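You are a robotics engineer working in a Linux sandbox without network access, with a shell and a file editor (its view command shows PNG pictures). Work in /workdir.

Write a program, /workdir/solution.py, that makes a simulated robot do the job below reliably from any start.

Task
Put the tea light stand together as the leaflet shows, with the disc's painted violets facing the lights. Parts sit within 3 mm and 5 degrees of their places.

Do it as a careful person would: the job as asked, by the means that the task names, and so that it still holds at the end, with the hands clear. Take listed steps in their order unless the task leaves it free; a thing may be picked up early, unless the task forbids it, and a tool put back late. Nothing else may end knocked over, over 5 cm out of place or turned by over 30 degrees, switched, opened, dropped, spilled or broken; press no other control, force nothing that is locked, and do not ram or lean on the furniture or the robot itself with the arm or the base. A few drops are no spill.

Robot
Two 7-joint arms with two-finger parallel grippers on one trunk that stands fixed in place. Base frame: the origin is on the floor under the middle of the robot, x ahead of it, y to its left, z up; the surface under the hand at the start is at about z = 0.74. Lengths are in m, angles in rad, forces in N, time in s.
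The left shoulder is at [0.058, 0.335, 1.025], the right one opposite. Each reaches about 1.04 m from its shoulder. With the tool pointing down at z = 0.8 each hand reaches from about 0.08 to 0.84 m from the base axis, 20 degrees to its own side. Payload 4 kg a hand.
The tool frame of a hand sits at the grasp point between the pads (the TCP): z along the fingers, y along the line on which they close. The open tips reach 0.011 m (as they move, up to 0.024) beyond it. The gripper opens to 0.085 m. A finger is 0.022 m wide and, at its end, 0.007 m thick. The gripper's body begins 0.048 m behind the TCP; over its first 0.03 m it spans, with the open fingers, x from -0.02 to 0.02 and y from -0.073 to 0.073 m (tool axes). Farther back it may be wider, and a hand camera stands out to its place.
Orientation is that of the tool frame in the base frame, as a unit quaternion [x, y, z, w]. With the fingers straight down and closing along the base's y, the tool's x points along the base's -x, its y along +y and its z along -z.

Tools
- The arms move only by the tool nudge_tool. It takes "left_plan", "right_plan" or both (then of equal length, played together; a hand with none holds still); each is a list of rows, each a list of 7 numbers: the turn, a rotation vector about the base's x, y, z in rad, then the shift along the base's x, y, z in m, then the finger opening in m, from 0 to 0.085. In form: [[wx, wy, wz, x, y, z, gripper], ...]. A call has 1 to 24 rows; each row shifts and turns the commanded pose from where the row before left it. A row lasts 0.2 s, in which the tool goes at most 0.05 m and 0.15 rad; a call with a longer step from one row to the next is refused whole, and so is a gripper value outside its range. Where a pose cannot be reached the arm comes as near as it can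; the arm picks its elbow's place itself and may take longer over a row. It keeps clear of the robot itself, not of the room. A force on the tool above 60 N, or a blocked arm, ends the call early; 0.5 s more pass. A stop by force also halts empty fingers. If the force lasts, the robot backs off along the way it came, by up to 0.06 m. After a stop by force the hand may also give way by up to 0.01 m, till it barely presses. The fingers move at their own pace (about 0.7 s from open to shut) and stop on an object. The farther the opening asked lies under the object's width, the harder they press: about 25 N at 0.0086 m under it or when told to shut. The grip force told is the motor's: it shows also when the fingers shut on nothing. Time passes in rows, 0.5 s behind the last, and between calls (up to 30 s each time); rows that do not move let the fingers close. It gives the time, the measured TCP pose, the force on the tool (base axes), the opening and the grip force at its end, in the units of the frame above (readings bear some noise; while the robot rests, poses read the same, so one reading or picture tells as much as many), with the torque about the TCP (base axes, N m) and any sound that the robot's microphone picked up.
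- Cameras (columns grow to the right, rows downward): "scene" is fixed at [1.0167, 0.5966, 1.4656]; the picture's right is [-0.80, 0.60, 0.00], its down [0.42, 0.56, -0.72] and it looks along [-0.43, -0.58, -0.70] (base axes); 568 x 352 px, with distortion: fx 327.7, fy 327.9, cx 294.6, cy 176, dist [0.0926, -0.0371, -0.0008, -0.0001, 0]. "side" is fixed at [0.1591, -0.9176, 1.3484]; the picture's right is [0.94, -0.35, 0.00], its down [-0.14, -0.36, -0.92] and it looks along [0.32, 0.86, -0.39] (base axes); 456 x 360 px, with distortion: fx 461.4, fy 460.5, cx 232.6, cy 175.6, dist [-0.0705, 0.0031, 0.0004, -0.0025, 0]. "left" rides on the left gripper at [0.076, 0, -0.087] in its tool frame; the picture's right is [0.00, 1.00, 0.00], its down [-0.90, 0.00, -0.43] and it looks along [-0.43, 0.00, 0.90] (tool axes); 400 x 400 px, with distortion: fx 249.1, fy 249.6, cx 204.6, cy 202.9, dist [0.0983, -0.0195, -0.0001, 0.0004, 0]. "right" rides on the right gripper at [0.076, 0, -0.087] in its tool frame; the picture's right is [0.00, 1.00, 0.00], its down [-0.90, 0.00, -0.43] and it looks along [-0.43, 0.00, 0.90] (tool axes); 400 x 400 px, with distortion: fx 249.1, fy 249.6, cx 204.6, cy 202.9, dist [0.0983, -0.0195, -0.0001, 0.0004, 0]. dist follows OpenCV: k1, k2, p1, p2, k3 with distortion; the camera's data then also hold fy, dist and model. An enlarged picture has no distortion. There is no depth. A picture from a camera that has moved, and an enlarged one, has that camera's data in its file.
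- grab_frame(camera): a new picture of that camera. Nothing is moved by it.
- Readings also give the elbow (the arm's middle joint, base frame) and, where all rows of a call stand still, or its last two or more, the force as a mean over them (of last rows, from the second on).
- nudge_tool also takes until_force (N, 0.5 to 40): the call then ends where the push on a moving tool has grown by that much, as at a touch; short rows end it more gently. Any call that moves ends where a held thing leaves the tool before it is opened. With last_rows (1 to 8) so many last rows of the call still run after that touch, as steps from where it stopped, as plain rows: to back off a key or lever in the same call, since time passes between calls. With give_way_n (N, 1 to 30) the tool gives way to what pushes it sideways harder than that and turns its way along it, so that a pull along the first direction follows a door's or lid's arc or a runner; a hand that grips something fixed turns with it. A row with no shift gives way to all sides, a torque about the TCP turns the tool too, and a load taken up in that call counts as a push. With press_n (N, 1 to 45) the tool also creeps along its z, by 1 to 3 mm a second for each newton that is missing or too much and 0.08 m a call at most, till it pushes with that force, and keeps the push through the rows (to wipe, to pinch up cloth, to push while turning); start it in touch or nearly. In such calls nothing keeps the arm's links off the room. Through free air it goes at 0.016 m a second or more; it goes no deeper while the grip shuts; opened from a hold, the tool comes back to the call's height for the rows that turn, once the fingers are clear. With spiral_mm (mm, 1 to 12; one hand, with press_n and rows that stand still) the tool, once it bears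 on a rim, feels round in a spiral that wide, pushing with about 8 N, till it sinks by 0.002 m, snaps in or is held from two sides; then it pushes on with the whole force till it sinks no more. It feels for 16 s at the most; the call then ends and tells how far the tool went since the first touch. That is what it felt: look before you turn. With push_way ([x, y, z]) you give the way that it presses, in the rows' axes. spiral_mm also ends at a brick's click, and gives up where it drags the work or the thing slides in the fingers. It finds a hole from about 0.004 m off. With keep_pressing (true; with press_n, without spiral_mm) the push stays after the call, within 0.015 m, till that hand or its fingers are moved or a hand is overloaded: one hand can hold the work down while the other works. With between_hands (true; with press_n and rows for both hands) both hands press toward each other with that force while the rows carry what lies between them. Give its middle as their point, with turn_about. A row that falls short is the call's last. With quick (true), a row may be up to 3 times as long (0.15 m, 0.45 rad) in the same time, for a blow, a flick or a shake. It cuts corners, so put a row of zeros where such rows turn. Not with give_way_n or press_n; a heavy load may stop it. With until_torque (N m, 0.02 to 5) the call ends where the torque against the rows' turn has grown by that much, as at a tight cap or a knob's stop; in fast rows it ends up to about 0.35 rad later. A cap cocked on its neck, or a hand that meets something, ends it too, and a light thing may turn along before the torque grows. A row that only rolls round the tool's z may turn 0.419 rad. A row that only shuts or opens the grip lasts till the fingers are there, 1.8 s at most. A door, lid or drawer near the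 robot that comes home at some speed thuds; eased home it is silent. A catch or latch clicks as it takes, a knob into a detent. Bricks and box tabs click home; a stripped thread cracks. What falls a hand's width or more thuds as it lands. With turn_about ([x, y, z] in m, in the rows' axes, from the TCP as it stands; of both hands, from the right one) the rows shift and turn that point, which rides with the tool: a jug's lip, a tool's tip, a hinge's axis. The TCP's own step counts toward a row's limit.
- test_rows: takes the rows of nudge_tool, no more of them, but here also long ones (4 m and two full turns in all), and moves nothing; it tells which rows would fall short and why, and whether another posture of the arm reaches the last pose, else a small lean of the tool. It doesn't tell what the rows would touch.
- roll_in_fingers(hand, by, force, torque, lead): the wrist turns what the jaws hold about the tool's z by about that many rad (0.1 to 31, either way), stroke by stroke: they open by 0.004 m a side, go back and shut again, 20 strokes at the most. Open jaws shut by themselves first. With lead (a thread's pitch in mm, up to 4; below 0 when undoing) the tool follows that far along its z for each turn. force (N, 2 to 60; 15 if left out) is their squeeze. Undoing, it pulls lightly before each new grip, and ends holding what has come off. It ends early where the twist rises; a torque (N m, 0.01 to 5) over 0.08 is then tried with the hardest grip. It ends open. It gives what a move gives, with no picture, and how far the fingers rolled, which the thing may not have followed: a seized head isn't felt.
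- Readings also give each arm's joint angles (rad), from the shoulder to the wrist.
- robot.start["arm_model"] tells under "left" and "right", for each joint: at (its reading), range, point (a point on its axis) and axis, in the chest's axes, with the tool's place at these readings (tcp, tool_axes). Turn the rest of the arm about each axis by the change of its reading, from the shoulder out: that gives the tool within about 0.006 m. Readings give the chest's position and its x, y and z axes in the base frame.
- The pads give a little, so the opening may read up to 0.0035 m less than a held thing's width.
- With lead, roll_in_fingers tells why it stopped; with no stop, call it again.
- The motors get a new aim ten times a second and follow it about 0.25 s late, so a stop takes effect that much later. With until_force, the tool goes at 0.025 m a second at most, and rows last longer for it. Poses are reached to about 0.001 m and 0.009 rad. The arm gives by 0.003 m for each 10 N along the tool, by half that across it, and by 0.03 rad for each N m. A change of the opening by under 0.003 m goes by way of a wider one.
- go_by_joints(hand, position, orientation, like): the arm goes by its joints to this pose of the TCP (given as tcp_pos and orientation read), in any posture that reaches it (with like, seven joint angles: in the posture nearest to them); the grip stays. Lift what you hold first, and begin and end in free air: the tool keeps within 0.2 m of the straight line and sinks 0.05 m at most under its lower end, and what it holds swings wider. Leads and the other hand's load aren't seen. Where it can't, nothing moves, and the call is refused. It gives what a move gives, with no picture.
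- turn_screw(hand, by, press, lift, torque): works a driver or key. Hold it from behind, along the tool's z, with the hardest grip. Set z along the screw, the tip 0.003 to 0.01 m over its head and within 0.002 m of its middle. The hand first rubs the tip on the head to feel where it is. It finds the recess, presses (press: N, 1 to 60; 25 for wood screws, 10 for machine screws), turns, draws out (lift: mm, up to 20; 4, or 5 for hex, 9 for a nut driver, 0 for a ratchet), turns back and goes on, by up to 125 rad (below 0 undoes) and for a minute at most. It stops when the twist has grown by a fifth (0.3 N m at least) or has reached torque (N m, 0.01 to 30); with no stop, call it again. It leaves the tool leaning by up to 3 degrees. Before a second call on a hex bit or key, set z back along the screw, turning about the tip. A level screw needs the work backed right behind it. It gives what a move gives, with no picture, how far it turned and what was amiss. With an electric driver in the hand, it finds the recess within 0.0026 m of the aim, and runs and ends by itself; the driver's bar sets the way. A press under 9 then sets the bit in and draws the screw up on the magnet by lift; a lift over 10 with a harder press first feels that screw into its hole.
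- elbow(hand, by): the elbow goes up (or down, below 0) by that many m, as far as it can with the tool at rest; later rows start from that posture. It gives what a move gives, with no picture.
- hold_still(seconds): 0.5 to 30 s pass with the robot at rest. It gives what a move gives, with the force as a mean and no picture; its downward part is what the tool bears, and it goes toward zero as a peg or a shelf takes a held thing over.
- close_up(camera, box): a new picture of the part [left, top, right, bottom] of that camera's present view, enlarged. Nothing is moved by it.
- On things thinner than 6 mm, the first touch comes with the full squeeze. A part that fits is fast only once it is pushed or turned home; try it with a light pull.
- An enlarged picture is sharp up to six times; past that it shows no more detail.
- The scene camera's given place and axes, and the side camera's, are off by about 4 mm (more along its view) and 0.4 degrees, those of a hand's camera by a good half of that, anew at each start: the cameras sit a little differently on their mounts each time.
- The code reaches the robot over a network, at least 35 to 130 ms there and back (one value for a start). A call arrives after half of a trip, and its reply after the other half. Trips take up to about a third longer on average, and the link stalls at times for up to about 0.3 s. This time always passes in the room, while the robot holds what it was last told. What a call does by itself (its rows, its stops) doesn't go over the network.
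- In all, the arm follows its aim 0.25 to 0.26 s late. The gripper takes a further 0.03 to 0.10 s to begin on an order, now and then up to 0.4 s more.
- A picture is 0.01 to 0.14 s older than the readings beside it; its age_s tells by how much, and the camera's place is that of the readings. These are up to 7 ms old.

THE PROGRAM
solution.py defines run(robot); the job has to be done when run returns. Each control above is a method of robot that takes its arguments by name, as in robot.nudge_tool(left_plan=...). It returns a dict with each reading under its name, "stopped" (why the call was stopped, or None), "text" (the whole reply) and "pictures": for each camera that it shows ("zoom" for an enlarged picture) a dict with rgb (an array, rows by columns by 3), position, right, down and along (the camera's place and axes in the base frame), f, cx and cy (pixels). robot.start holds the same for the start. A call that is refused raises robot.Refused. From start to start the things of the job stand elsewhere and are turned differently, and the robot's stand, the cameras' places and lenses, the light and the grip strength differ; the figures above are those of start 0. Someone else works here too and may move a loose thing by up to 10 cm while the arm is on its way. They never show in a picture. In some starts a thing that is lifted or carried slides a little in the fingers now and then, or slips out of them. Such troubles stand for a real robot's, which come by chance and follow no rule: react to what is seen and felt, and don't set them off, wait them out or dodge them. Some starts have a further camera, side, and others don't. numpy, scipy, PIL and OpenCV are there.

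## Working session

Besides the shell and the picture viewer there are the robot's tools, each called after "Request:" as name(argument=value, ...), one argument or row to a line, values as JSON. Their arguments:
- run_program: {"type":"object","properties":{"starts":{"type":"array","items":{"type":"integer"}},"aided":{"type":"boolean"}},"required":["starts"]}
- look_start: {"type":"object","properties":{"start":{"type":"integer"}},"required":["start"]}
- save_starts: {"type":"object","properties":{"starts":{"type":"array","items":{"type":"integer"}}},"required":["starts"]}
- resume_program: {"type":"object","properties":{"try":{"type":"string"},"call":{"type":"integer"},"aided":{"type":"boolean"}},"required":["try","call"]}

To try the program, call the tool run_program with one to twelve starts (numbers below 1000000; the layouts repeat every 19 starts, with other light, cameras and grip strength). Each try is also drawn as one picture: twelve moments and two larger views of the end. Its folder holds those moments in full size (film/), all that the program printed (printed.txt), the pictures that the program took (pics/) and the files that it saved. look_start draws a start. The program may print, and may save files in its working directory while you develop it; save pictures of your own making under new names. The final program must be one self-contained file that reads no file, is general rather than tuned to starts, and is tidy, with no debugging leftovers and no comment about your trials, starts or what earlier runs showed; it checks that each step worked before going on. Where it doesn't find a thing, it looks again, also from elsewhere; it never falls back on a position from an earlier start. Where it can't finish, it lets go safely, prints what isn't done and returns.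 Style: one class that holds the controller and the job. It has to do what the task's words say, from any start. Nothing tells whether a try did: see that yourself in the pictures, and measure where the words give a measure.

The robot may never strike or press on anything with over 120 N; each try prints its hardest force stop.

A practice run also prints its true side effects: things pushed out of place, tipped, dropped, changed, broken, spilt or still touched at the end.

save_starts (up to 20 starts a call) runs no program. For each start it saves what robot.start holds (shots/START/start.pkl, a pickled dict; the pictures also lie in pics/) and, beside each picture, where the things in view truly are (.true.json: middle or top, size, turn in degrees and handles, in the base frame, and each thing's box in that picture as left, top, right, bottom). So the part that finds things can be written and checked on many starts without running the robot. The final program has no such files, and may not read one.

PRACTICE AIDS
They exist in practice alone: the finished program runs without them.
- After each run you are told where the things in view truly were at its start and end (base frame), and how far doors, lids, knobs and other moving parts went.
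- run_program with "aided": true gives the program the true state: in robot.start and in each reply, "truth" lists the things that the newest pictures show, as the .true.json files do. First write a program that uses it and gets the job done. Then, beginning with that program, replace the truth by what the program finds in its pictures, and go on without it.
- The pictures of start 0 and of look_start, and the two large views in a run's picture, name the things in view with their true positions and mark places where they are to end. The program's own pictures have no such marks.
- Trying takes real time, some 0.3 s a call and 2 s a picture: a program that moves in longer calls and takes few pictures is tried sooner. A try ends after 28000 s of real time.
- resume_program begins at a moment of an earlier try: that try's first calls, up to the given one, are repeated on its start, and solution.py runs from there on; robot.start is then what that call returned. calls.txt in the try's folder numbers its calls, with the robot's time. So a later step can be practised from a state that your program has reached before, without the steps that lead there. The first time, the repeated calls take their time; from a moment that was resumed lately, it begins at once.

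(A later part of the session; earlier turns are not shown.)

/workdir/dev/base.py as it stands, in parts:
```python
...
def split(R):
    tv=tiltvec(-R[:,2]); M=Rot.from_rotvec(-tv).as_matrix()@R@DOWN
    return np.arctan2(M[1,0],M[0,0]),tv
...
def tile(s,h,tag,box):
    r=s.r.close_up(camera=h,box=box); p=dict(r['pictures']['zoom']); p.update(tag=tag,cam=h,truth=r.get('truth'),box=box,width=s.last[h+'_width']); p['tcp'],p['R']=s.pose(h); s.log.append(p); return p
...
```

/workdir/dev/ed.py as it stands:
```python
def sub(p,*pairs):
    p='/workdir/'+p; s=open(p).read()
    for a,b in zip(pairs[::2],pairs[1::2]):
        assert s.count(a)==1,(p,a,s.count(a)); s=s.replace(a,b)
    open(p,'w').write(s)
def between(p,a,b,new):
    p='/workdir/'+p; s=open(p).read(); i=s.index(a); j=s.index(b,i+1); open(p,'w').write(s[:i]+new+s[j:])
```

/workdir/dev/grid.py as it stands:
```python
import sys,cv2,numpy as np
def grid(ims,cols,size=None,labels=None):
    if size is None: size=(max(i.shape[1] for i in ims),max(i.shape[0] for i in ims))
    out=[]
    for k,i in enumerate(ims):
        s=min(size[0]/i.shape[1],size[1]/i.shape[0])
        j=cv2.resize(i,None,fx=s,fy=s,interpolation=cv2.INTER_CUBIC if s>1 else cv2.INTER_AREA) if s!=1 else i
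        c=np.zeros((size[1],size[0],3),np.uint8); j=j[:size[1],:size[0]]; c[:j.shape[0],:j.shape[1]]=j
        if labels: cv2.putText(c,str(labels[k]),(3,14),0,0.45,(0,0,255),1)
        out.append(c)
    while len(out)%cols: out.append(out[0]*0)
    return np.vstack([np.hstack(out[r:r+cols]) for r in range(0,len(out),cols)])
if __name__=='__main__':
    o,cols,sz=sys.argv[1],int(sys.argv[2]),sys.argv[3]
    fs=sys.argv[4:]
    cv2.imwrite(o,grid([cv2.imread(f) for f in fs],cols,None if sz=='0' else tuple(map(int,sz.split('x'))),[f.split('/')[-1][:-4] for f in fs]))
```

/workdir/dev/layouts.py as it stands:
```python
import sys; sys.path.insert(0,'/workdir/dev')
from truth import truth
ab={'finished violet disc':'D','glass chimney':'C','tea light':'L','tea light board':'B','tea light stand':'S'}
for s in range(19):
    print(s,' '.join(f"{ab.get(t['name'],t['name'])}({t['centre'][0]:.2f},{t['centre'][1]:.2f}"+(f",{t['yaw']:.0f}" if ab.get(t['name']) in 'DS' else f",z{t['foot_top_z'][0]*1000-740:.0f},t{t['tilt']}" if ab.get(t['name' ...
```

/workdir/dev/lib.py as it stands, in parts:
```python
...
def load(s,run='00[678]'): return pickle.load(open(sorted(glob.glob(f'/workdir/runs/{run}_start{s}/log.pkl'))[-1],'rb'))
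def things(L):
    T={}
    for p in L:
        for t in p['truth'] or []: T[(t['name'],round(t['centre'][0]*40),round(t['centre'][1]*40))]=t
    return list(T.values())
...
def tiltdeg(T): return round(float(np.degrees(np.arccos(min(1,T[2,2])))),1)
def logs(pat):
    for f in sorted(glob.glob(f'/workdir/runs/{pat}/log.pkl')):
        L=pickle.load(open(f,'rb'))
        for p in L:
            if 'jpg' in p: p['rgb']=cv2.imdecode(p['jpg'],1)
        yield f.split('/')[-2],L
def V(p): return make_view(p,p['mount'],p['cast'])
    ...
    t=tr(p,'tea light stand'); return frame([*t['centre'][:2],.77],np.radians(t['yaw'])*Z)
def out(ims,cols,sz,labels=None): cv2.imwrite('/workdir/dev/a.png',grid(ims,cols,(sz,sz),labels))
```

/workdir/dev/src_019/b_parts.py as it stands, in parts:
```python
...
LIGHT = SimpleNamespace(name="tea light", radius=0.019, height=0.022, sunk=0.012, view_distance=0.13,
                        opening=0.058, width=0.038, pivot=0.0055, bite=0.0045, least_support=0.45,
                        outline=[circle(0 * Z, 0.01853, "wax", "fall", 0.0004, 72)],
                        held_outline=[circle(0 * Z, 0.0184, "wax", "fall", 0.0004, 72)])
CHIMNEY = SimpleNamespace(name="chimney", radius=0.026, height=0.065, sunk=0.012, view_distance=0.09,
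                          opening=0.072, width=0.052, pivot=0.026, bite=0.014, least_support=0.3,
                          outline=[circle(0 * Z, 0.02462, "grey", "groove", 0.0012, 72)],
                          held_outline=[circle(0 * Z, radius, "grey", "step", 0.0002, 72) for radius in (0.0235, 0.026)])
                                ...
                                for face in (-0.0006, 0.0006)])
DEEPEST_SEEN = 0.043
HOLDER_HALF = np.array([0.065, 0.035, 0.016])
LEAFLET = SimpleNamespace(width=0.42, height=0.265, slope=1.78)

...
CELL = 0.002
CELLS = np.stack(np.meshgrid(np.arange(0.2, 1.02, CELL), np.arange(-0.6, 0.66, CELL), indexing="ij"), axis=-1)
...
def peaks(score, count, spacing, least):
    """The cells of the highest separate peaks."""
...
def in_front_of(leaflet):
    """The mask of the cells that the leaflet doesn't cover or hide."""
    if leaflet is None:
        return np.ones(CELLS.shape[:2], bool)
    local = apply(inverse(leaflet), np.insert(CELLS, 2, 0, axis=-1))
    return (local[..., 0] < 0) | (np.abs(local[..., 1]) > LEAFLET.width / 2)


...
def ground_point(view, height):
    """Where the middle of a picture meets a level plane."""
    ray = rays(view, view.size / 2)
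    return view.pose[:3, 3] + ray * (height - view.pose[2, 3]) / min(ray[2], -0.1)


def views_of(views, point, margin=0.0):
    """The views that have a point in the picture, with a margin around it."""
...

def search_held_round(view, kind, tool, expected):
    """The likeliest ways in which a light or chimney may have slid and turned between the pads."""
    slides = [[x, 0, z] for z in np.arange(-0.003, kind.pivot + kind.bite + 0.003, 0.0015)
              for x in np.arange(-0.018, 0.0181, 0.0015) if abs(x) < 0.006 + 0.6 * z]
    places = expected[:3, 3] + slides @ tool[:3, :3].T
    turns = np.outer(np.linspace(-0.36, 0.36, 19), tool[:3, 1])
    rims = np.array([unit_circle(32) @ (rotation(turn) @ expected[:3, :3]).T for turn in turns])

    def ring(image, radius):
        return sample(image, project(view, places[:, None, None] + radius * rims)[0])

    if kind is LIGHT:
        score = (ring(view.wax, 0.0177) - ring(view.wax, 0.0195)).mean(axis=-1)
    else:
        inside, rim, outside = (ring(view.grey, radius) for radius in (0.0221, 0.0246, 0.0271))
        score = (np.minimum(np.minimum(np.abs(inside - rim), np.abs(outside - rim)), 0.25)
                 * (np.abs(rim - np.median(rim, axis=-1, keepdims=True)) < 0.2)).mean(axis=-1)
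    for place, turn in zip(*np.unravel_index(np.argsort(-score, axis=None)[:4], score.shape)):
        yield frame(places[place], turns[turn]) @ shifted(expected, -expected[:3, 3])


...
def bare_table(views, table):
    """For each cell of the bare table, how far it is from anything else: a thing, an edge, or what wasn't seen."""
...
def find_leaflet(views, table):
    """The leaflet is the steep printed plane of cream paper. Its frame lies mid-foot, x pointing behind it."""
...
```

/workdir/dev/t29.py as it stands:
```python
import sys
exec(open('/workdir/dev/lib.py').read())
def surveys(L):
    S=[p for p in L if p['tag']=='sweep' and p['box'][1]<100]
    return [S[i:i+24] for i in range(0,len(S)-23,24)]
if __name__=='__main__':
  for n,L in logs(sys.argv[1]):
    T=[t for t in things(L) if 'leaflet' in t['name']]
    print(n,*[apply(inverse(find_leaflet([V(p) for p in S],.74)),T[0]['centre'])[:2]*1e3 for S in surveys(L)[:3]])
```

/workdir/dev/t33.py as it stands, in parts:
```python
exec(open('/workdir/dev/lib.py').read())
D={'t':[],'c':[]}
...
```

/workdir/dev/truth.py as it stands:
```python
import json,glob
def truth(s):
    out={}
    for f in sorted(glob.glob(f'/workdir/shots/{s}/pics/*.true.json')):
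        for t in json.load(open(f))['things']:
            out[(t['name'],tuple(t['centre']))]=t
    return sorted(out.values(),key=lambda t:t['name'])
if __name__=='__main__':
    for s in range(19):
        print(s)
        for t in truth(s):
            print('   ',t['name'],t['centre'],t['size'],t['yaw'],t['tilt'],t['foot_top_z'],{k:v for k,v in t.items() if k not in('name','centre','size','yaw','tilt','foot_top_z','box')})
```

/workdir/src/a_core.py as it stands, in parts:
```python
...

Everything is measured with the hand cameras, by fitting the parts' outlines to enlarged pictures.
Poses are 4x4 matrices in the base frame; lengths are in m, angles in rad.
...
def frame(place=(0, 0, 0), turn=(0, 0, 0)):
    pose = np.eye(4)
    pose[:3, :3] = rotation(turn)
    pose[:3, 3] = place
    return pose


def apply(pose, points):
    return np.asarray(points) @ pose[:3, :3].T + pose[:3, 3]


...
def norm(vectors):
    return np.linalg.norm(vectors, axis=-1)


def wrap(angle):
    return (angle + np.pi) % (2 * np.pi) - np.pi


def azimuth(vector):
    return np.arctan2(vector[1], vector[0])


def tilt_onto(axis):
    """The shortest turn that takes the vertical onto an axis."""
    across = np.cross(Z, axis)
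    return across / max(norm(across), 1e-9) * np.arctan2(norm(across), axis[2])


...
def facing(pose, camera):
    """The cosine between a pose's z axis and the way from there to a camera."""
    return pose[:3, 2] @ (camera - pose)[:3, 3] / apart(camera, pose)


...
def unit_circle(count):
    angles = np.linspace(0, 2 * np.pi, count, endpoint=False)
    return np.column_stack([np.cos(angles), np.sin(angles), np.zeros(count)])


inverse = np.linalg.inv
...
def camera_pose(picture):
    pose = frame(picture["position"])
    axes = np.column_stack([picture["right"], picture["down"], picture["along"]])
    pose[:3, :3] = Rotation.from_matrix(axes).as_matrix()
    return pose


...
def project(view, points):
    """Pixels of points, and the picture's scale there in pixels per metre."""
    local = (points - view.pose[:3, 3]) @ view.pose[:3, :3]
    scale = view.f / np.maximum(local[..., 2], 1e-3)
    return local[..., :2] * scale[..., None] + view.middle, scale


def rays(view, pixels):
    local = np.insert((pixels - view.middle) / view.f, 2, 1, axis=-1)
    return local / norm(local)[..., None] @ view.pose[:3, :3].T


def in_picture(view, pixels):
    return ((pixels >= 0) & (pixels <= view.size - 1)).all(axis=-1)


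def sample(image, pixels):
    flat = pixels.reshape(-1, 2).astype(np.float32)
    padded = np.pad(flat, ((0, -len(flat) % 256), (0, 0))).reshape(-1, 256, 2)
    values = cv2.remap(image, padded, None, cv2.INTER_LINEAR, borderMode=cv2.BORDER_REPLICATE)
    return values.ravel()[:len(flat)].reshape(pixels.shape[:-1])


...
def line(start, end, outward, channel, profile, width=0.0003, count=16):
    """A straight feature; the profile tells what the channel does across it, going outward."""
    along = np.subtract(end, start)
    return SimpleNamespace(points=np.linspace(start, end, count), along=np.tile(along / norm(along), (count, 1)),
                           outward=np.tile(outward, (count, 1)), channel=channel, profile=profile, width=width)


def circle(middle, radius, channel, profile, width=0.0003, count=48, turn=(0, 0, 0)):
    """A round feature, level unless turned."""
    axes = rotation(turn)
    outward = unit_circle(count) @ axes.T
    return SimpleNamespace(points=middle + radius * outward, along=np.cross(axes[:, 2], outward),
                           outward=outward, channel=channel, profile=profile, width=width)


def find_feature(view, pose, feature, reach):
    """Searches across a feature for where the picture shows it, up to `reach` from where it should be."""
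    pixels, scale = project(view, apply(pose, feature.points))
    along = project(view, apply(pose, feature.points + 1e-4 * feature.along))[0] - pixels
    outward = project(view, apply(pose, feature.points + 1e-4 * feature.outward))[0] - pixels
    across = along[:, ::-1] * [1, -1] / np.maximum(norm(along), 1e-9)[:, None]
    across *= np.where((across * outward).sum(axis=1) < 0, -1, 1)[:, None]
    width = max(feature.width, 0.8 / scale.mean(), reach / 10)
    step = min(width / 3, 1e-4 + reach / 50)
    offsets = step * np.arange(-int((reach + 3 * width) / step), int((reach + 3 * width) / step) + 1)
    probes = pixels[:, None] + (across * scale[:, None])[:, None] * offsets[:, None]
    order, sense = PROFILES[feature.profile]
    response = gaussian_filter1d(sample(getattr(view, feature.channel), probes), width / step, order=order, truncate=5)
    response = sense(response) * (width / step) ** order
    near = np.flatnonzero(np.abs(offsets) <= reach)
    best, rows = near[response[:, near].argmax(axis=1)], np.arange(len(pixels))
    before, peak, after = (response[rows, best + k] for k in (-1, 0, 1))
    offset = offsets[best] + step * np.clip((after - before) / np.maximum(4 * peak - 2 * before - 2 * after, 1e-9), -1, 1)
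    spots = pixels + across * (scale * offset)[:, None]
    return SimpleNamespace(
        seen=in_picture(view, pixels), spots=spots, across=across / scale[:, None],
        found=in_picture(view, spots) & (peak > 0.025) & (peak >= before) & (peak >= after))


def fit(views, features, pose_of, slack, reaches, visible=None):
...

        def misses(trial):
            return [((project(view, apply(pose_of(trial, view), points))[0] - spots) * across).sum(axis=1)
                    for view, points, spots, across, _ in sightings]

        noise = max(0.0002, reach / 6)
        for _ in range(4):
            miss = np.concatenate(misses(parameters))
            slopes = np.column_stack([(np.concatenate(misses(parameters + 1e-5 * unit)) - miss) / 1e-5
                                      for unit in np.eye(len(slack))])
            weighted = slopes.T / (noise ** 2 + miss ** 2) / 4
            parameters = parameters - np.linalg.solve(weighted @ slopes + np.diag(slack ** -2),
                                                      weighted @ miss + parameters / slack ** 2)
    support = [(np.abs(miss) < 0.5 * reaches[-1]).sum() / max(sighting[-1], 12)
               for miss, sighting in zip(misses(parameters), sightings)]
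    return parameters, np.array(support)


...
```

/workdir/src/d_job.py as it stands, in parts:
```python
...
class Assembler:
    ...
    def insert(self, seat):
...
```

View /workdir/runs/020_start220/film.png

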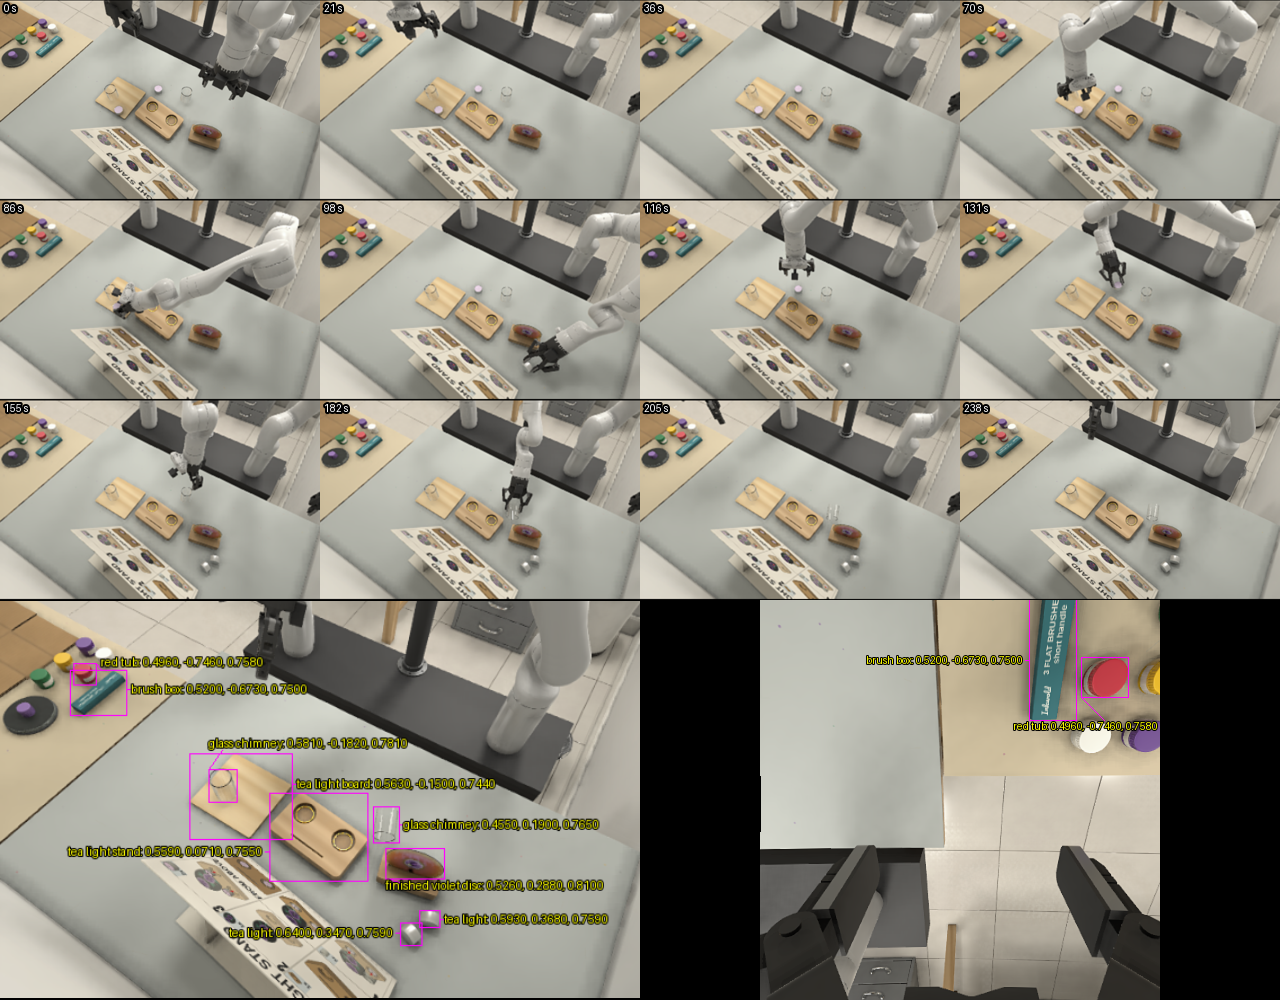

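```bash
cd /workdir && python3 dev/layouts.py | cut -c1-200 | head -22; cat > dev/t40.py <<'E'
import re,glob,sys,numpy as np
for f in sorted(glob.glob(f'/workdir/runs/{sys.argv[1]}/trace.txt')):
    best={'l':(0,),'r':(0,)}
    for l in open(f):
        m=re.search(r'# *\d+ (.) +travel (<.*?>) .* q (\[.*\])',l)
        if m:
            q=eval(m[3]); s=1 if m[1]=='l' else -1
            y=.335-s*.42*np.sin(q[1])*np.sin(q[0])
            best[m[1]]=max(best[m[1]],(round(y,3),m[2],q[:3]))
    print(f.split('/')[-2],best['l'],best['r'][0])
E
python3 dev/t40.py '01[79]*'; tail -5 runs/020_start220/calls.txt | cut -c1-300; grep -l "hardest press" runs/*/*.txt
```

```text
0 D(0.72,0.40,-94) C(0.75,-0.06,z9,t0) C(0.57,-0.03,z0,t0) L(0.48,-0.06,z0,t0) L(0.65,-0.15,z-1,t17) B(0.71,-0.05) S(0.66,0.17,-140) set()
1 D(0.60,0.30,-108) C(0.41,-0.09,z0,t0) C(0.59,-0.31,z0,t0) L(0.57,-0.20,z9,t0) L(0.67,0.14,z0,t0) B(0.61,-0.15) S(0.47,0.07,174) set()
2 D(0.57,0.41,-87) C(0.62,-0.15,z-2,t16) C(0.40,-0.02,z0,t0) L(0.47,0.03,z-3,t30) L(0.58,-0.23,z0,t0) B(0.56,-0.05) S(0.51,0.20,-50) {'tea light leaflet'}
3 D(0.56,0.31,-91) C(0.42,-0.02,z0,t0) C(0.48,-0.30,z0,t0) L(0.56,-0.04,z-3,t20) L(0.68,-0.31,z0,t0) B(0.56,-0.15) S(0.55,0.12,-100) {'tea light leaflet'}
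4 D(0.62,0.36,-92) C(0.64,-0.09,z9,t0) C(0.43,-0.05,z0,t0) L(0.68,-0.17,z9,t0) L(0.51,-0.20,z-5,t30) B(0.58,-0.11) S(0.59,0.19,9) {'tea light leaflet'}
5 D(0.60,0.35,-89) C(0.49,-0.04,z0,t0) C(0.60,-0.23,z0,t0) L(0.51,-0.23,z0,t0) L(0.68,-0.14,z9,t0) B(0.62,-0.09) S(0.45,0.16,-35) {'tea light leaflet'}
6 D(0.64,0.26,-59) C(0.49,-0.14,z0,t0) C(0.68,-0.37,z0,t0) L(0.70,-0.15,z9,t0) L(0.77,-0.36,z0,t0) B(0.66,-0.20) S(0.56,0.06,148) set()
7 D(0.56,0.32,-90) C(0.65,-0.23,z-2,t17) C(0.46,-0.18,z-1,t15) L(0.46,-0.07,z-2,t16) L(0.57,-0.30,z0,t0) B(0.56,-0.15) S(0.54,0.12,-66) {'tea light leaflet'}
8 D(0.53,0.29,-81) C(0.51,-0.30,z0,t0) C(0.41,-0.23,z0,t0) L(0.37,-0.12,z0,t0) L(0.59,-0.31,z0,t0) B(0.56,-0.15) S(0.48,0.12,160) {'brush box', 'tea light leaflet'}
9 D(0.55,0.25,-72) C(0.47,-0.32,z0,t0) C(0.40,-0.18,z0,t0) L(0.48,-0.25,z9,t0) L(0.36,-0.07,z0,t0) B(0.56,-0.20) S(0.57,0.04,-75) set()
10 D(0.67,0.40,-92) C(0.71,0.00,z9,t0) C(0.74,-0.15,z-2,t16) L(0.62,0.02,z-2,t21) L(0.62,-0.06,z-3,t21) B(0.71,-0.04) S(0.61,0.17,-178) set()
11 D(0.53,0.29,-76) C(0.40,0.12,z0,t0) C(0.58,-0.18,z9,t0) L(0.63,-0.10,z9,t0) L(0.43,-0.02,z0,t0) B(0.56,-0.15) S(0.56,0.07,-95) {'tea light leaflet'}
12 D(0.64,0.30,-81) C(0.62,-0.27,z-1,t11) C(0.79,-0.18,z0,t0) L(0.70,-0.28,z0,t0) L(0.48,-0.12,z0,t0) B(0.66,-0.15) S(0.60,0.08,-139) set()
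13 D(0.58,0.41,-82) C(0.44,0.08,z0,t0) C(0.48,-0.06,z0,t0) L(0.86,-0.14,z0,t0) L(0.61,0.00,z9,t0) B(0.61,-0.05) S(0.53,0.24,-160) {'tea light leaflet'}
14 D(0.58,0.36,-87) C(0.59,-0.04,z9,t0) C(0.39,-0.08,z0,t0) L(0.46,0.16,z0,t0) L(0.62,-0.15,z9,t0) B(0.61,-0.10) S(0.60,0.16,-87) {'tea light leaflet'}
15 D(0.66,0.36,-90) C(0.68,-0.13,z9,t0) C(0.52,0.02,z0,t0) L(0.68,-0.27,z0,t0) L(0.49,-0.10,z0,t0) B(0.66,-0.10) S(0.63,0.18,79) set()
16 D(0.68,0.29,-63) C(0.55,-0.10,z0,t0) C(0.50,-0.18,z0,t0) L(0.57,0.17,z0,t0) L(0.68,-0.31,z0,t0) B(0.70,-0.15) S(0.63,0.05,16) set()
17 D(0.56,0.24,-107) C(0.39,-0.23,z0,t0) C(0.69,-0.23,z0,t0) L(0.50,-0.33,z0,t0) L(0.38,-0.14,z0,t0) B(0.56,-0.20) S(0.52,0.04,-33) {'brush box', 'tea light leaflet'}
18 D(0.57,0.35,-90) C(0.40,0.15,z0,t0) C(0.39,0.00,z0,t0) L(0.56,-0.00,z-5,t29) L(0.69,-0.26,z0,t0) B(0.56,-0.10) S(0.55,0.15,-84) {'tea light leaflet'}
017_start191 (np.float64(0.399), '<[ 420.  560. 1070.] y-0.0 t[0. 0.]>', [-0.56, 0.29, 0.02]) 0.574
017_start192 (np.float64(0.41), '<[ 420.  560. 1070.] y-0.0 t[0. 0.]>', [-0.7, 0.28, -0.18]) 0.636
017_start193 (np.float64(0.423), '<[537.3 314.5 930. ] y-119.5 t[ -0.4 -11.2]>', [-0.46, 0.49, -0.71]) 0.572
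017_start195 (np.float64(0.443), '<[ 420.  560. 1070.] y-0.0 t[0. 0.]>', [-0.92, 0.33, -0.51]) 0.611
017_start198 (np.float64(0.385), '<[507.9 295.6 933. ] y-119.6 t[ -0.5 -10.7]>', [-0.32, 0.39, -0.53]) 0.598
017_start199 (np.float64(0.384), '<[ 420.  560. 1070.] y-0.0 t[0. 0.]>', [-0.44, 0.28, 0.18]) 0.576
017_start201 (np.float64(0.419), '<[ 420.  560. 1070.] y-0.0 t[0. 0.]>', [-0.74, 0.3, -0.23]) 0.583
017_start202 (np.float64(0.407), '<[ 420.  560. 1070.] y-0.0 t[0. 0.]>', [-0.64, 0.29, -0.09]) 0.587
017_start203 (np.float64(0.412), '<[ 420.  560. 1070.] y-0.0 t[0. 0.]>', [-0.7, 0.29, -0.16]) 0.592
017_start204 (np.float64(0.413), '<[580.8 360.8 911.5] y-86.8 t[ 0.3 -2.6]>', [-0.32, 0.63, -0.43]) 0.598
017_start206 (np.float64(0.424), '<[ 420.  560. 1070.] y-0.0 t[0. 0.]>', [-0.8, 0.3, -0.32]) 0.54
017_start207 (np.float64(0.401), '<[ 420.  560. 1070.] y-0.0 t[0. 0.]>', [-0.58, 0.29, -0.02]) 0.547
019_start208 (np.float64(0.411), '<[568.5 351.3 911.5] y-89.7 t[ 0.2 -2.6]>', [-0.32, 0.61, -0.44]) 0.575
019_start209 (np.float64(0.441), '<[ 420.  560. 1070.] y-0.0 t[0. 0.]>', [-0.93, 0.32, -0.5]) 0.618
019_start210 (np.float64(0.456), '<[419.9 221.9 814.4] y-87.4 t[-20.8  -1.1]>', [-0.49, 0.66, -0.68]) 0.582
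019_start211 (np.float64(0.447), '<[566.9 411.1 910.7] y-86.6 t[ 0.2 -2.8]>', [-0.47, 0.63, -0.49]) 0.644
019_start212 (np.float64(0.418), '<[ 420.  560. 1070.] y-0.0 t[0. 0.]>', [-0.73, 0.3, -0.23]) 0.58
019_start213 (np.float64(0.426), '<[ 420.  560. 1070.] y-0.0 t[0. 0.]>', [-0.82, 0.3, -0.34]) 0.592
019_start214 (np.float64(0.45), '<[ 420.  560. 1070.] y-0.0 t[0. 0.]>', [-0.96, 0.34, -0.56]) 0.614
019_start215 (np.float64(0.401), '<[ 420.  560. 1070.] y-0.0 t[0. 0.]>', [-0.6, 0.28, -0.05]) 0.647
019_start216 (np.float64(0.413), '<[530.7 315.5 929.6] y-119.6 t[ -0.4 -11.1]>', [-0.43, 0.46, -0.64]) 0.576
019_start217 (np.float64(0.399), '<[510.3 294.9 924.4] y-119.6 t[ -0.3 -11.1]>', [-0.38, 0.42, -0.62]) 0.602
019_start218 (np.float64(0.4), '<[ 420.  560. 1070.] y-0.0 t[0. 0.]>', [-0.59, 0.28, -0.02]) 0.563
019_start219 (np.float64(0.417), '<[ 420.  560. 1070.] y-0.0 t[0. 0.]>', [-0.75, 0.29, -0.25]) 0.605
148 235.6 s close_up
149 235.8 s close_up
150 238.1 s nudge_tool
151 238.2 s close_up
152 238.3 s close_up
runs/020_start220/trace.txt
```

```bash
cd /workdir && ls shots | tr '\n' ' '; cat > dev/t41.py <<'E'
exec(open('/workdir/dev/lib.py').read())
ims=[]
for s in (6,9,11,17):
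    S=pickle.load(open(f'/workdir/shots/{s}/start.pkl','rb'))
    for c in ('scene','side'):
        if c not in S['pictures']: continue
        p=S['pictures'][c]; im=p['rgb'][:,:,::-1].copy(); T=inverse(camera_pose(p))
        K=np.array([[p['f'],0,p['cx']],[0,p.get('fy',p['f']),p['cy']],[0,0,1]])
        for y,col in ((.6,(0,0,255)),(.65,(0,255,0)),(.7,(255,0,0)),(.75,(0,255,255))):
            P=apply(T,[[x,y,.74] for x in np.arange(.3,1.01,.02)]); P=P[(P[:,2]>.1)&(norm(P[:,:2])<1.1*P[:,2])]
            if len(P):
              for u in cv2.projectPoints(P,np.zeros(3),np.zeros(3),K,np.array(p.get('dist',[0]*5),float))[0][:,0]: cv2.circle(im,tuple(int(v) for v in u),1,col,-1)
        ims.append(cv2.putText(cv2.resize(im,(520,360)),f'{s} {c}',(5,20),0,.6,(0,0,0),2))
cv2.imwrite('/workdir/dev/a.png',grid(ims[:6],3,(520,360)))
E
python3 dev/t41.py
```

```text
0 1 10 1000 108 11 112 12 13 14 15 16 17 18 19 2 20 21 26 3 4 45 5 5003 6 7 77777 8 9 
```

View /workdir/dev/a.png

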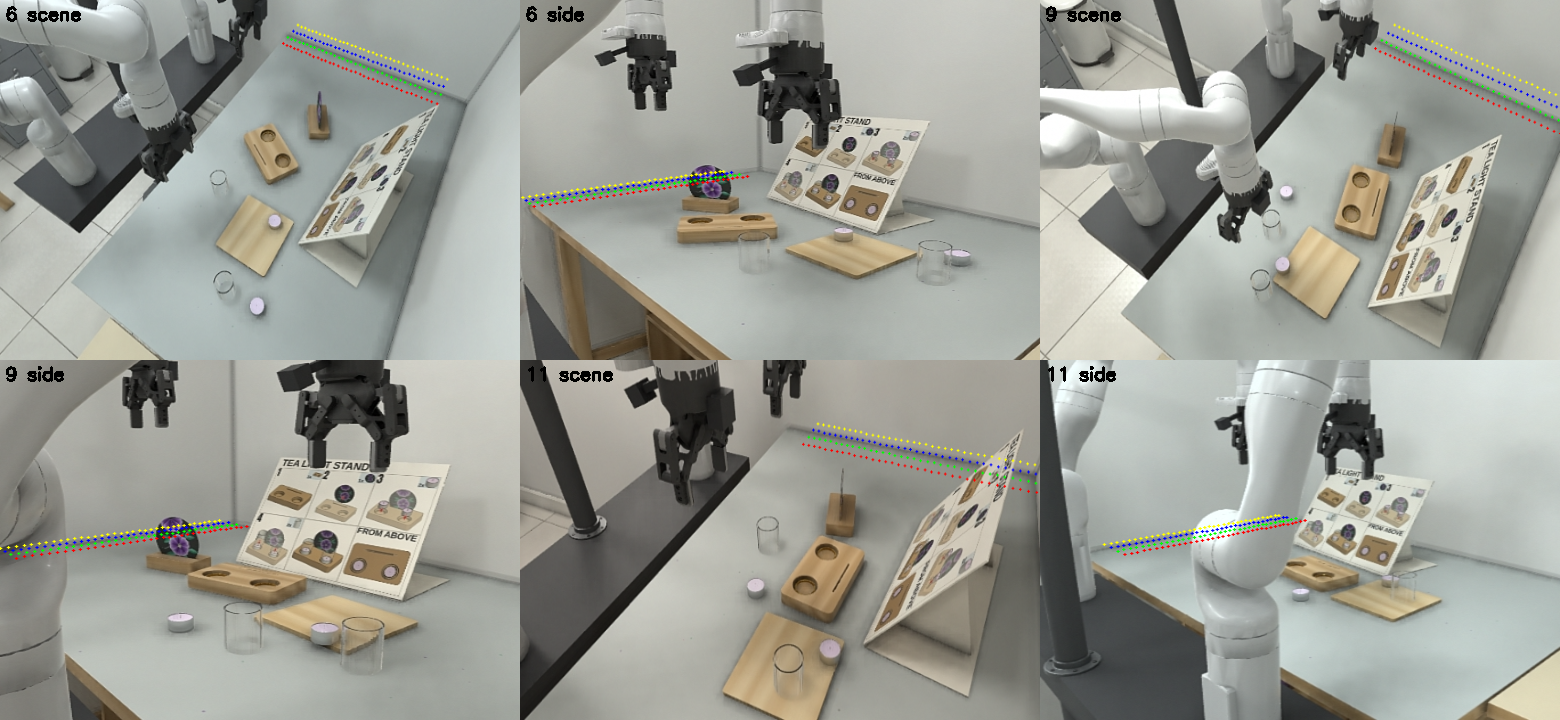

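```bash
cd /workdir
cat > dev/t42.py <<'E'
import sys
__name__='x'; exec(open('/workdir/dev/t29.py').read())
ims=[]
for run,c in eval(sys.argv[1]):
    n,L=next(logs(run)); c=np.array(c); row=[]
    for p in surveys(L)[-1]:
        v=V(p)
        if views_of([v],c,.015):
            u,s=project(v,c); row.append(cv2.getRectSubPix(p['rgb'][:,:,::-1],(int(.08*s),)*2,tuple(map(float,u))))
    ims+=(row+[np.zeros((9,9,3),np.uint8)]*7)[:7]
out(ims,7,200)
E
python3 dev/t42.py "[('020_start222',[0.744,0.489,0.751]),('020_start222',[0.431,0.397,0.759]),('020_start221',[0.421,0.176,0.759]),('020_start221',[0.498,0.195,0.759]),('020_start220',[0.64,0.347,0.759])]"
```

```text
(no output)
```

View /workdir/dev/a.png

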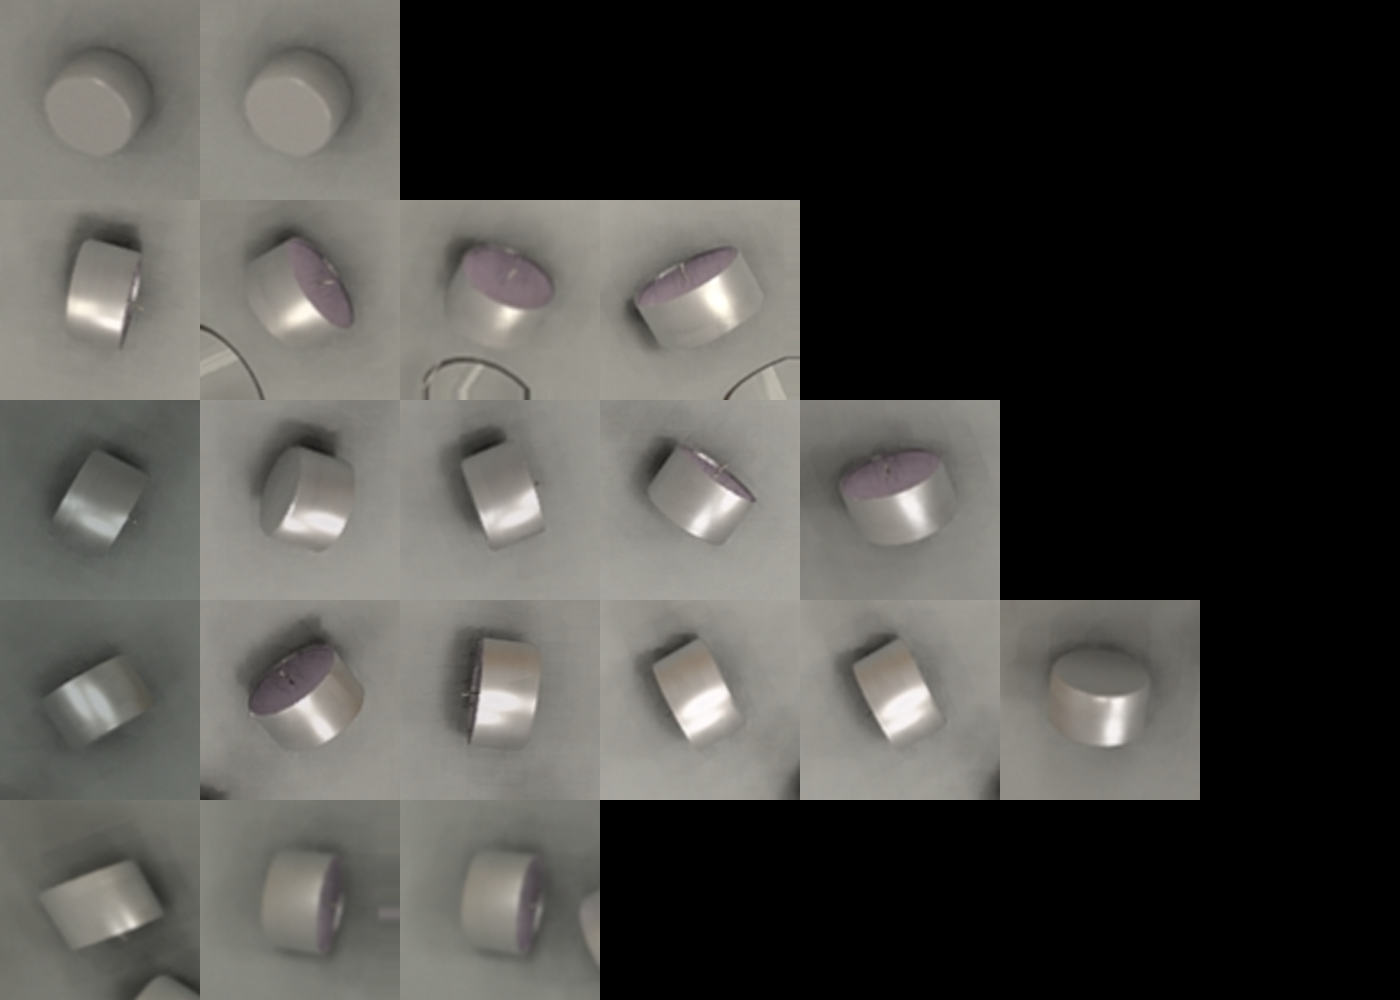

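```bash
cd /workdir && cat > /tmp/e.py <<'E'
import sys; sys.path.insert(0,'/workdir/dev')
from ed import *
sub('src/a_core.py','''def wrap(angle):''','''def unit(vectors):
    return vectors / np.maximum(norm(vectors), 1e-9)[..., None]


def wrap(angle):''',
'''    return across / max(norm(across), 1e-9) * np.arctan2(norm(across), axis[2])''','''    return unit(across) * np.arctan2(norm(across), axis[2])''',
'''    local = np.insert((pixels - view.middle) / view.f, 2, 1, axis=-1)
    return local / norm(local)[..., None] @ view.pose[:3, :3].T''','''    return unit(np.insert((pixels - view.middle) / view.f, 2, 1, axis=-1)) @ view.pose[:3, :3].T''',
'''    across = along[:, ::-1] * [1, -1] / np.maximum(norm(along), 1e-9)[:, None]''','''    across = unit(along[:, ::-1] * [1, -1])''',
'''    along = np.subtract(end, start)
    return SimpleNamespace(points=np.linspace(start, end, count), along=np.tile(along / norm(along), (count, 1)),''',
'''    along = unit(np.subtract(end, start))
    return SimpleNamespace(points=np.linspace(start, end, count), along=np.tile(along, (count, 1)),''',
'''1e-5 * unit)) - miss) / 1e-5
                                      for unit in np.eye(len(slack))])''','''1e-5 * nudge)) - miss) / 1e-5
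                                      for nudge in np.eye(len(slack))])''')
sub('src/b_parts.py','''def search_held_round(''','''def edge_ways(view, point, blur):
    """The way across the edges near each pixel, as a doubled angle. Faint edges count like strong ones."""
    scale = project(view, point)[1]
    squares = 0
    for image in (view.grey, 2 * view.lilac):
        down, right = np.gradient(cv2.GaussianBlur(image, (0, 0), max(0.0004 * scale, 1)), np.float32(1 / scale))
        squares += (right + 1j * down) ** 2
    cos, sin, strength = (cv2.GaussianBlur(part, (0, 0), blur * scale) for part in (squares.real, squares.imag, abs(squares)))
    return cos / (strength + FAINT_EDGE ** 2), sin / (strength + FAINT_EDGE ** 2)


def match_cylinders(views, ways, kind, middles, axes):
    """How well the edges in the views follow the near rim, the sides and the far rim of each of many cylinders."""
    ring, end = unit_circle(18), kind.height / 2 * Z
    front, sides = ring[ring[:, 0] > 0], [[0, side, 0] + share * end / kind.radius for side in (-1, 1) for share in (-0.7, -0.25, 0.25, 0.7)]
    points = np.vstack([kind.radius * ring + end, kind.radius * front - end, kind.radius * np.array(sides)])
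    along = np.vstack([np.cross(Z, ring), np.cross(Z, front), [Z] * len(sides)])
    total, count = np.zeros((2, len(middles)))
    for view, (cos, sin) in zip(views, ways):
        shown = np.flatnonzero(in_picture(view, project(view, middles)[0]))
        if len(shown):
            sight = view.pose[:3, 3] - middles[shown]
            axis = axes[shown] * np.where((axes[shown] * sight).sum(axis=1) < 0, -1, 1)[:, None]
            across = unit(np.cross(axis, sight))
            basis = np.stack([np.cross(across, axis), across, axis], axis=1)
            pixels = project(view, middles[shown, None] + points @ basis)[0]
            way = unit(project(view, middles[shown, None] + (points + 1e-3 * along) @ basis)[0] - pixels) @ [1j, -1]
            seen = in_picture(view, pixels)
            total[shown] += (seen * ((way ** 2).real * sample(cos, pixels) + (way ** 2).imag * sample(sin, pixels))).mean(axis=1)
            count[shown] += seen.mean(axis=1)
    return total / (count + 0.5)


def fit_toppled(views, kind, middle, axis, span):
    """The pose of a light or chimney that lies any way up within a span of a guess, and how well it matches."""
    jitter = np.random.default_rng(0).normal(size=(2, 3000, 3)) * np.linspace(0, 1, 3000)[:, None] ** 0.3
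    for blur, spreads in ((0.0015, (1, 0.6)), (0.0006, (0.3, 0.15, 0.07))):
        ways = [edge_ways(view, middle, blur) for view in views]
        for spread in spreads:
            middles, axes = middle + spread * span * jitter[0], unit(axis + spread * 0.4 * jitter[1])
            match = match_cylinders(views, ways, kind, middles, axes)
            middle, axis = middles[match.argmax()], axes[match.argmax()]
    ends = [frame(middle + kind.height / 2 * way, tilt_onto(way)) for way in (axis, -axis)]
    return max(ends, key=lambda end: topness(views, kind, end)), match.max()


def topness(views, kind, end):
    """How much speaks for an end being the top: a light's wax; for a chimney, that it faces up or toward the robot."""
    if kind is CHIMNEY:
        return end[2, 2] - 0.3 * end[0, 2]
    spots = apply(end, 0.012 * unit_circle(12))
    return sum(max(facing(end, view.pose) - 0.1, 0) * min(np.median(sample(view.lilac, project(view, spots)[0])) - 0.025, 0.025)
               for view in views)


def find_toppled(views, kind, ground, free):
    """The poses of the lights or chimneys that lie on a map of heights, with their match, the surest first."""
    cells = free & (np.indices(free.shape) % 2 == 0).all(axis=0)
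    axes = [*unit_circle(24)[:12], Z]
    middles = [np.dstack([CELLS, ground + (kind.height / 2 if axis[2] else kind.radius)]) for axis in axes]
    ways = [edge_ways(view, ground_point(view, ground.min()), 0.0015) for view in views]
    scores = np.zeros((len(axes), *free.shape))
    for score, places, axis in zip(scores, middles, axes):
        score[cells] = match_cylinders(views, ways, kind, places[cells], np.tile(axis, (cells.sum(), 1)))
    found = []
    for cell in peaks(scores.max(axis=0), 10, 0.025, 0.1):
        best = scores[:, cell[0], cell[1]].argmax()
        found.append(fit_toppled(views_of(views, middles[best][cell]), kind, middles[best][cell], axes[best], 0.006) + (scores[best][cell],))
    return sorted(found, key=lambda entry: -entry[1])


def search_held_round(''','''DEEPEST_SEEN = 0.043
''','''DEEPEST_SEEN = 0.043
FAINT_EDGE = 20
''')
E
python3 /tmp/e.py; cat > dev/t43.py <<'E'
import sys,time
__name__='x'; exec(open('/workdir/dev/t29.py').read())
for pat in sys.argv[1:]:
  for n,L in logs(pat):
    S=surveys(L)[-1]; views=[V(p) for p in S]; T=things(S)
    free=in_front_of(find_leaflet(views,.74)); room=bare_table(views,.74)
    free&=(room<.012)&(CELL*cv2.distanceTransform(np.uint8(room==0),cv2.DIST_L2,5)<.12)
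    for kind,name in ((LIGHT,'tea light'),(CHIMNEY,'glass chimney')):
        t0=time.time(); F=find_toppled(views,kind,np.full(free.shape,.742),free); s=f'{n} {kind.name[-5:]} {time.time()-t0:.0f}s n{free.sum()} true{[t["tilt"] for t in T if t["name"]==name]}'
        for pose,m,c in F[:5]:
            mid=apply(pose,-kind.height/2*Z); t=min(T,key=lambda t:norm(t['centre']-mid)); e=norm(t['centre']-mid)
            s+=f' | {m:.2f}/{c:.2f} '+(f'OK{t["tilt"]}:{tiltdeg(pose):.0f} e{1e3*e:.1f} az{np.degrees(azimuth(pose[:3,2])):.0f}' if e<.01 and t['name']==name else f'{mid[:2]}')
        print(s,flush=True)
E
python3 dev/t43.py '020*' 019_start211 017_start203
```

```text
020_start220 light 8s n87641 true[90, 90] | 0.78/0.74 [0.54 0.13] | 0.69/0.64 [0.54 0.02] | 0.56/0.49 OK90:90 e1.7 az-164 | 0.55/0.44 OK90:88 e2.8 az163 | 0.41/0.32 [0.54 0.16]
020_start220 imney 7s n87641 true[90, 0] | 0.73/0.58 OK0:1 e1.3 az-57 | 0.49/0.41 [0.54 0.14] | 0.47/0.28 [0.53 0.12] | 0.41/0.31 [0.53 0.02] | 0.35/0.25 [0.53 0.07]
020_start221 light 8s n101673 true[90, 90] | 0.74/0.73 [0.54 0.06] | 0.70/0.60 [0.63 0.14] | 0.48/0.41 [0.5 0.2] | 0.46/0.39 OK90:170 e9.4 az93 | 0.41/0.30 [ 0.2  -0.45]
020_start221 imney 9s n101673 true[90, 0] | 0.61/0.57 OK0:2 e3.7 az-167 | 0.48/0.30 [ 0.21 -0.28] | 0.45/0.33 [0.62 0.14] | 0.43/0.30 [0.54 0.06] | 0.40/0.26 [0.99 0.5 ]
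020_start222 light 8s n99971 true[180, 90] | 0.82/0.78 [0.47 0.24] | 0.79/0.76 [0.58 0.28] | 0.52/0.39 OK90:87 e2.5 az-67 | 0.51/0.48 OK180:144 e1.8 az39 | 0.45/0.33 [ 0.19 -0.47]
020_start222 imney 8s n99971 true[0, 90] | 0.70/0.47 [0.47 0.24] | 0.59/0.56 OK0:1 e1.9 az154 | 0.59/0.36 [0.58 0.28] | 0.50/0.33 OK90:91 e1.6 az113 | 0.37/0.29 [0.61 0.46]
020_start223 light 8s n96911 true[0, 90] | 0.78/0.73 OK0:9 e2.0 az-130 | 0.77/0.71 [0.59 0.11] | 0.76/0.71 [0.58 0.22] | 0.51/0.39 OK90:89 e2.9 az-99 | 0.42/0.31 [ 0.19 -0.45]
020_start223 imney 9s n96911 true[0, 90] | 0.70/0.62 OK0:2 e2.8 az-131 | 0.41/0.27 [0.58 0.11] | 0.38/0.29 [ 0.62 -0.04] | 0.38/0.28 [0.96 0.43] | 0.37/0.30 [0.59 0.09]
019_start211 light 10s n98528 true[0, 0] | 0.82/0.65 OK0:8 e2.5 az28 | 0.71/0.52 OK0:29 e6.3 az-7 | 0.47/0.39 [0.53 0.25] | 0.42/0.31 [ 0.21 -0.44] | 0.41/0.34 [0.55 0.24]
019_start211 imney 9s n98528 true[0, 90] | 0.76/0.62 OK0:0 e4.4 az-74 | 0.60/0.41 [0.53 0.14] | 0.49/0.42 [0.6  0.42] | 0.48/0.33 [0.6  0.41] | 0.47/0.36 [0.58 0.38]
017_start203 light 8s n94199 true[90, 0] | 0.84/0.74 OK0:3 e1.7 az-42 | 0.83/0.78 [0.47 0.24] | 0.42/0.27 [0.6 0.4] | 0.40/0.33 [ 0.2  -0.44] | 0.38/0.29 [0.85 0.41]
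017_start203 imney 8s n94199 true[0, 0] | 0.66/0.43 [0.47 0.24] | 0.60/0.57 OK0:0 e1.1 az-94 | 0.60/0.43 [0.58 0.28] | 0.59/0.54 OK0:2 e1.8 az149 | 0.45/0.31 [0.59 0.38]
```

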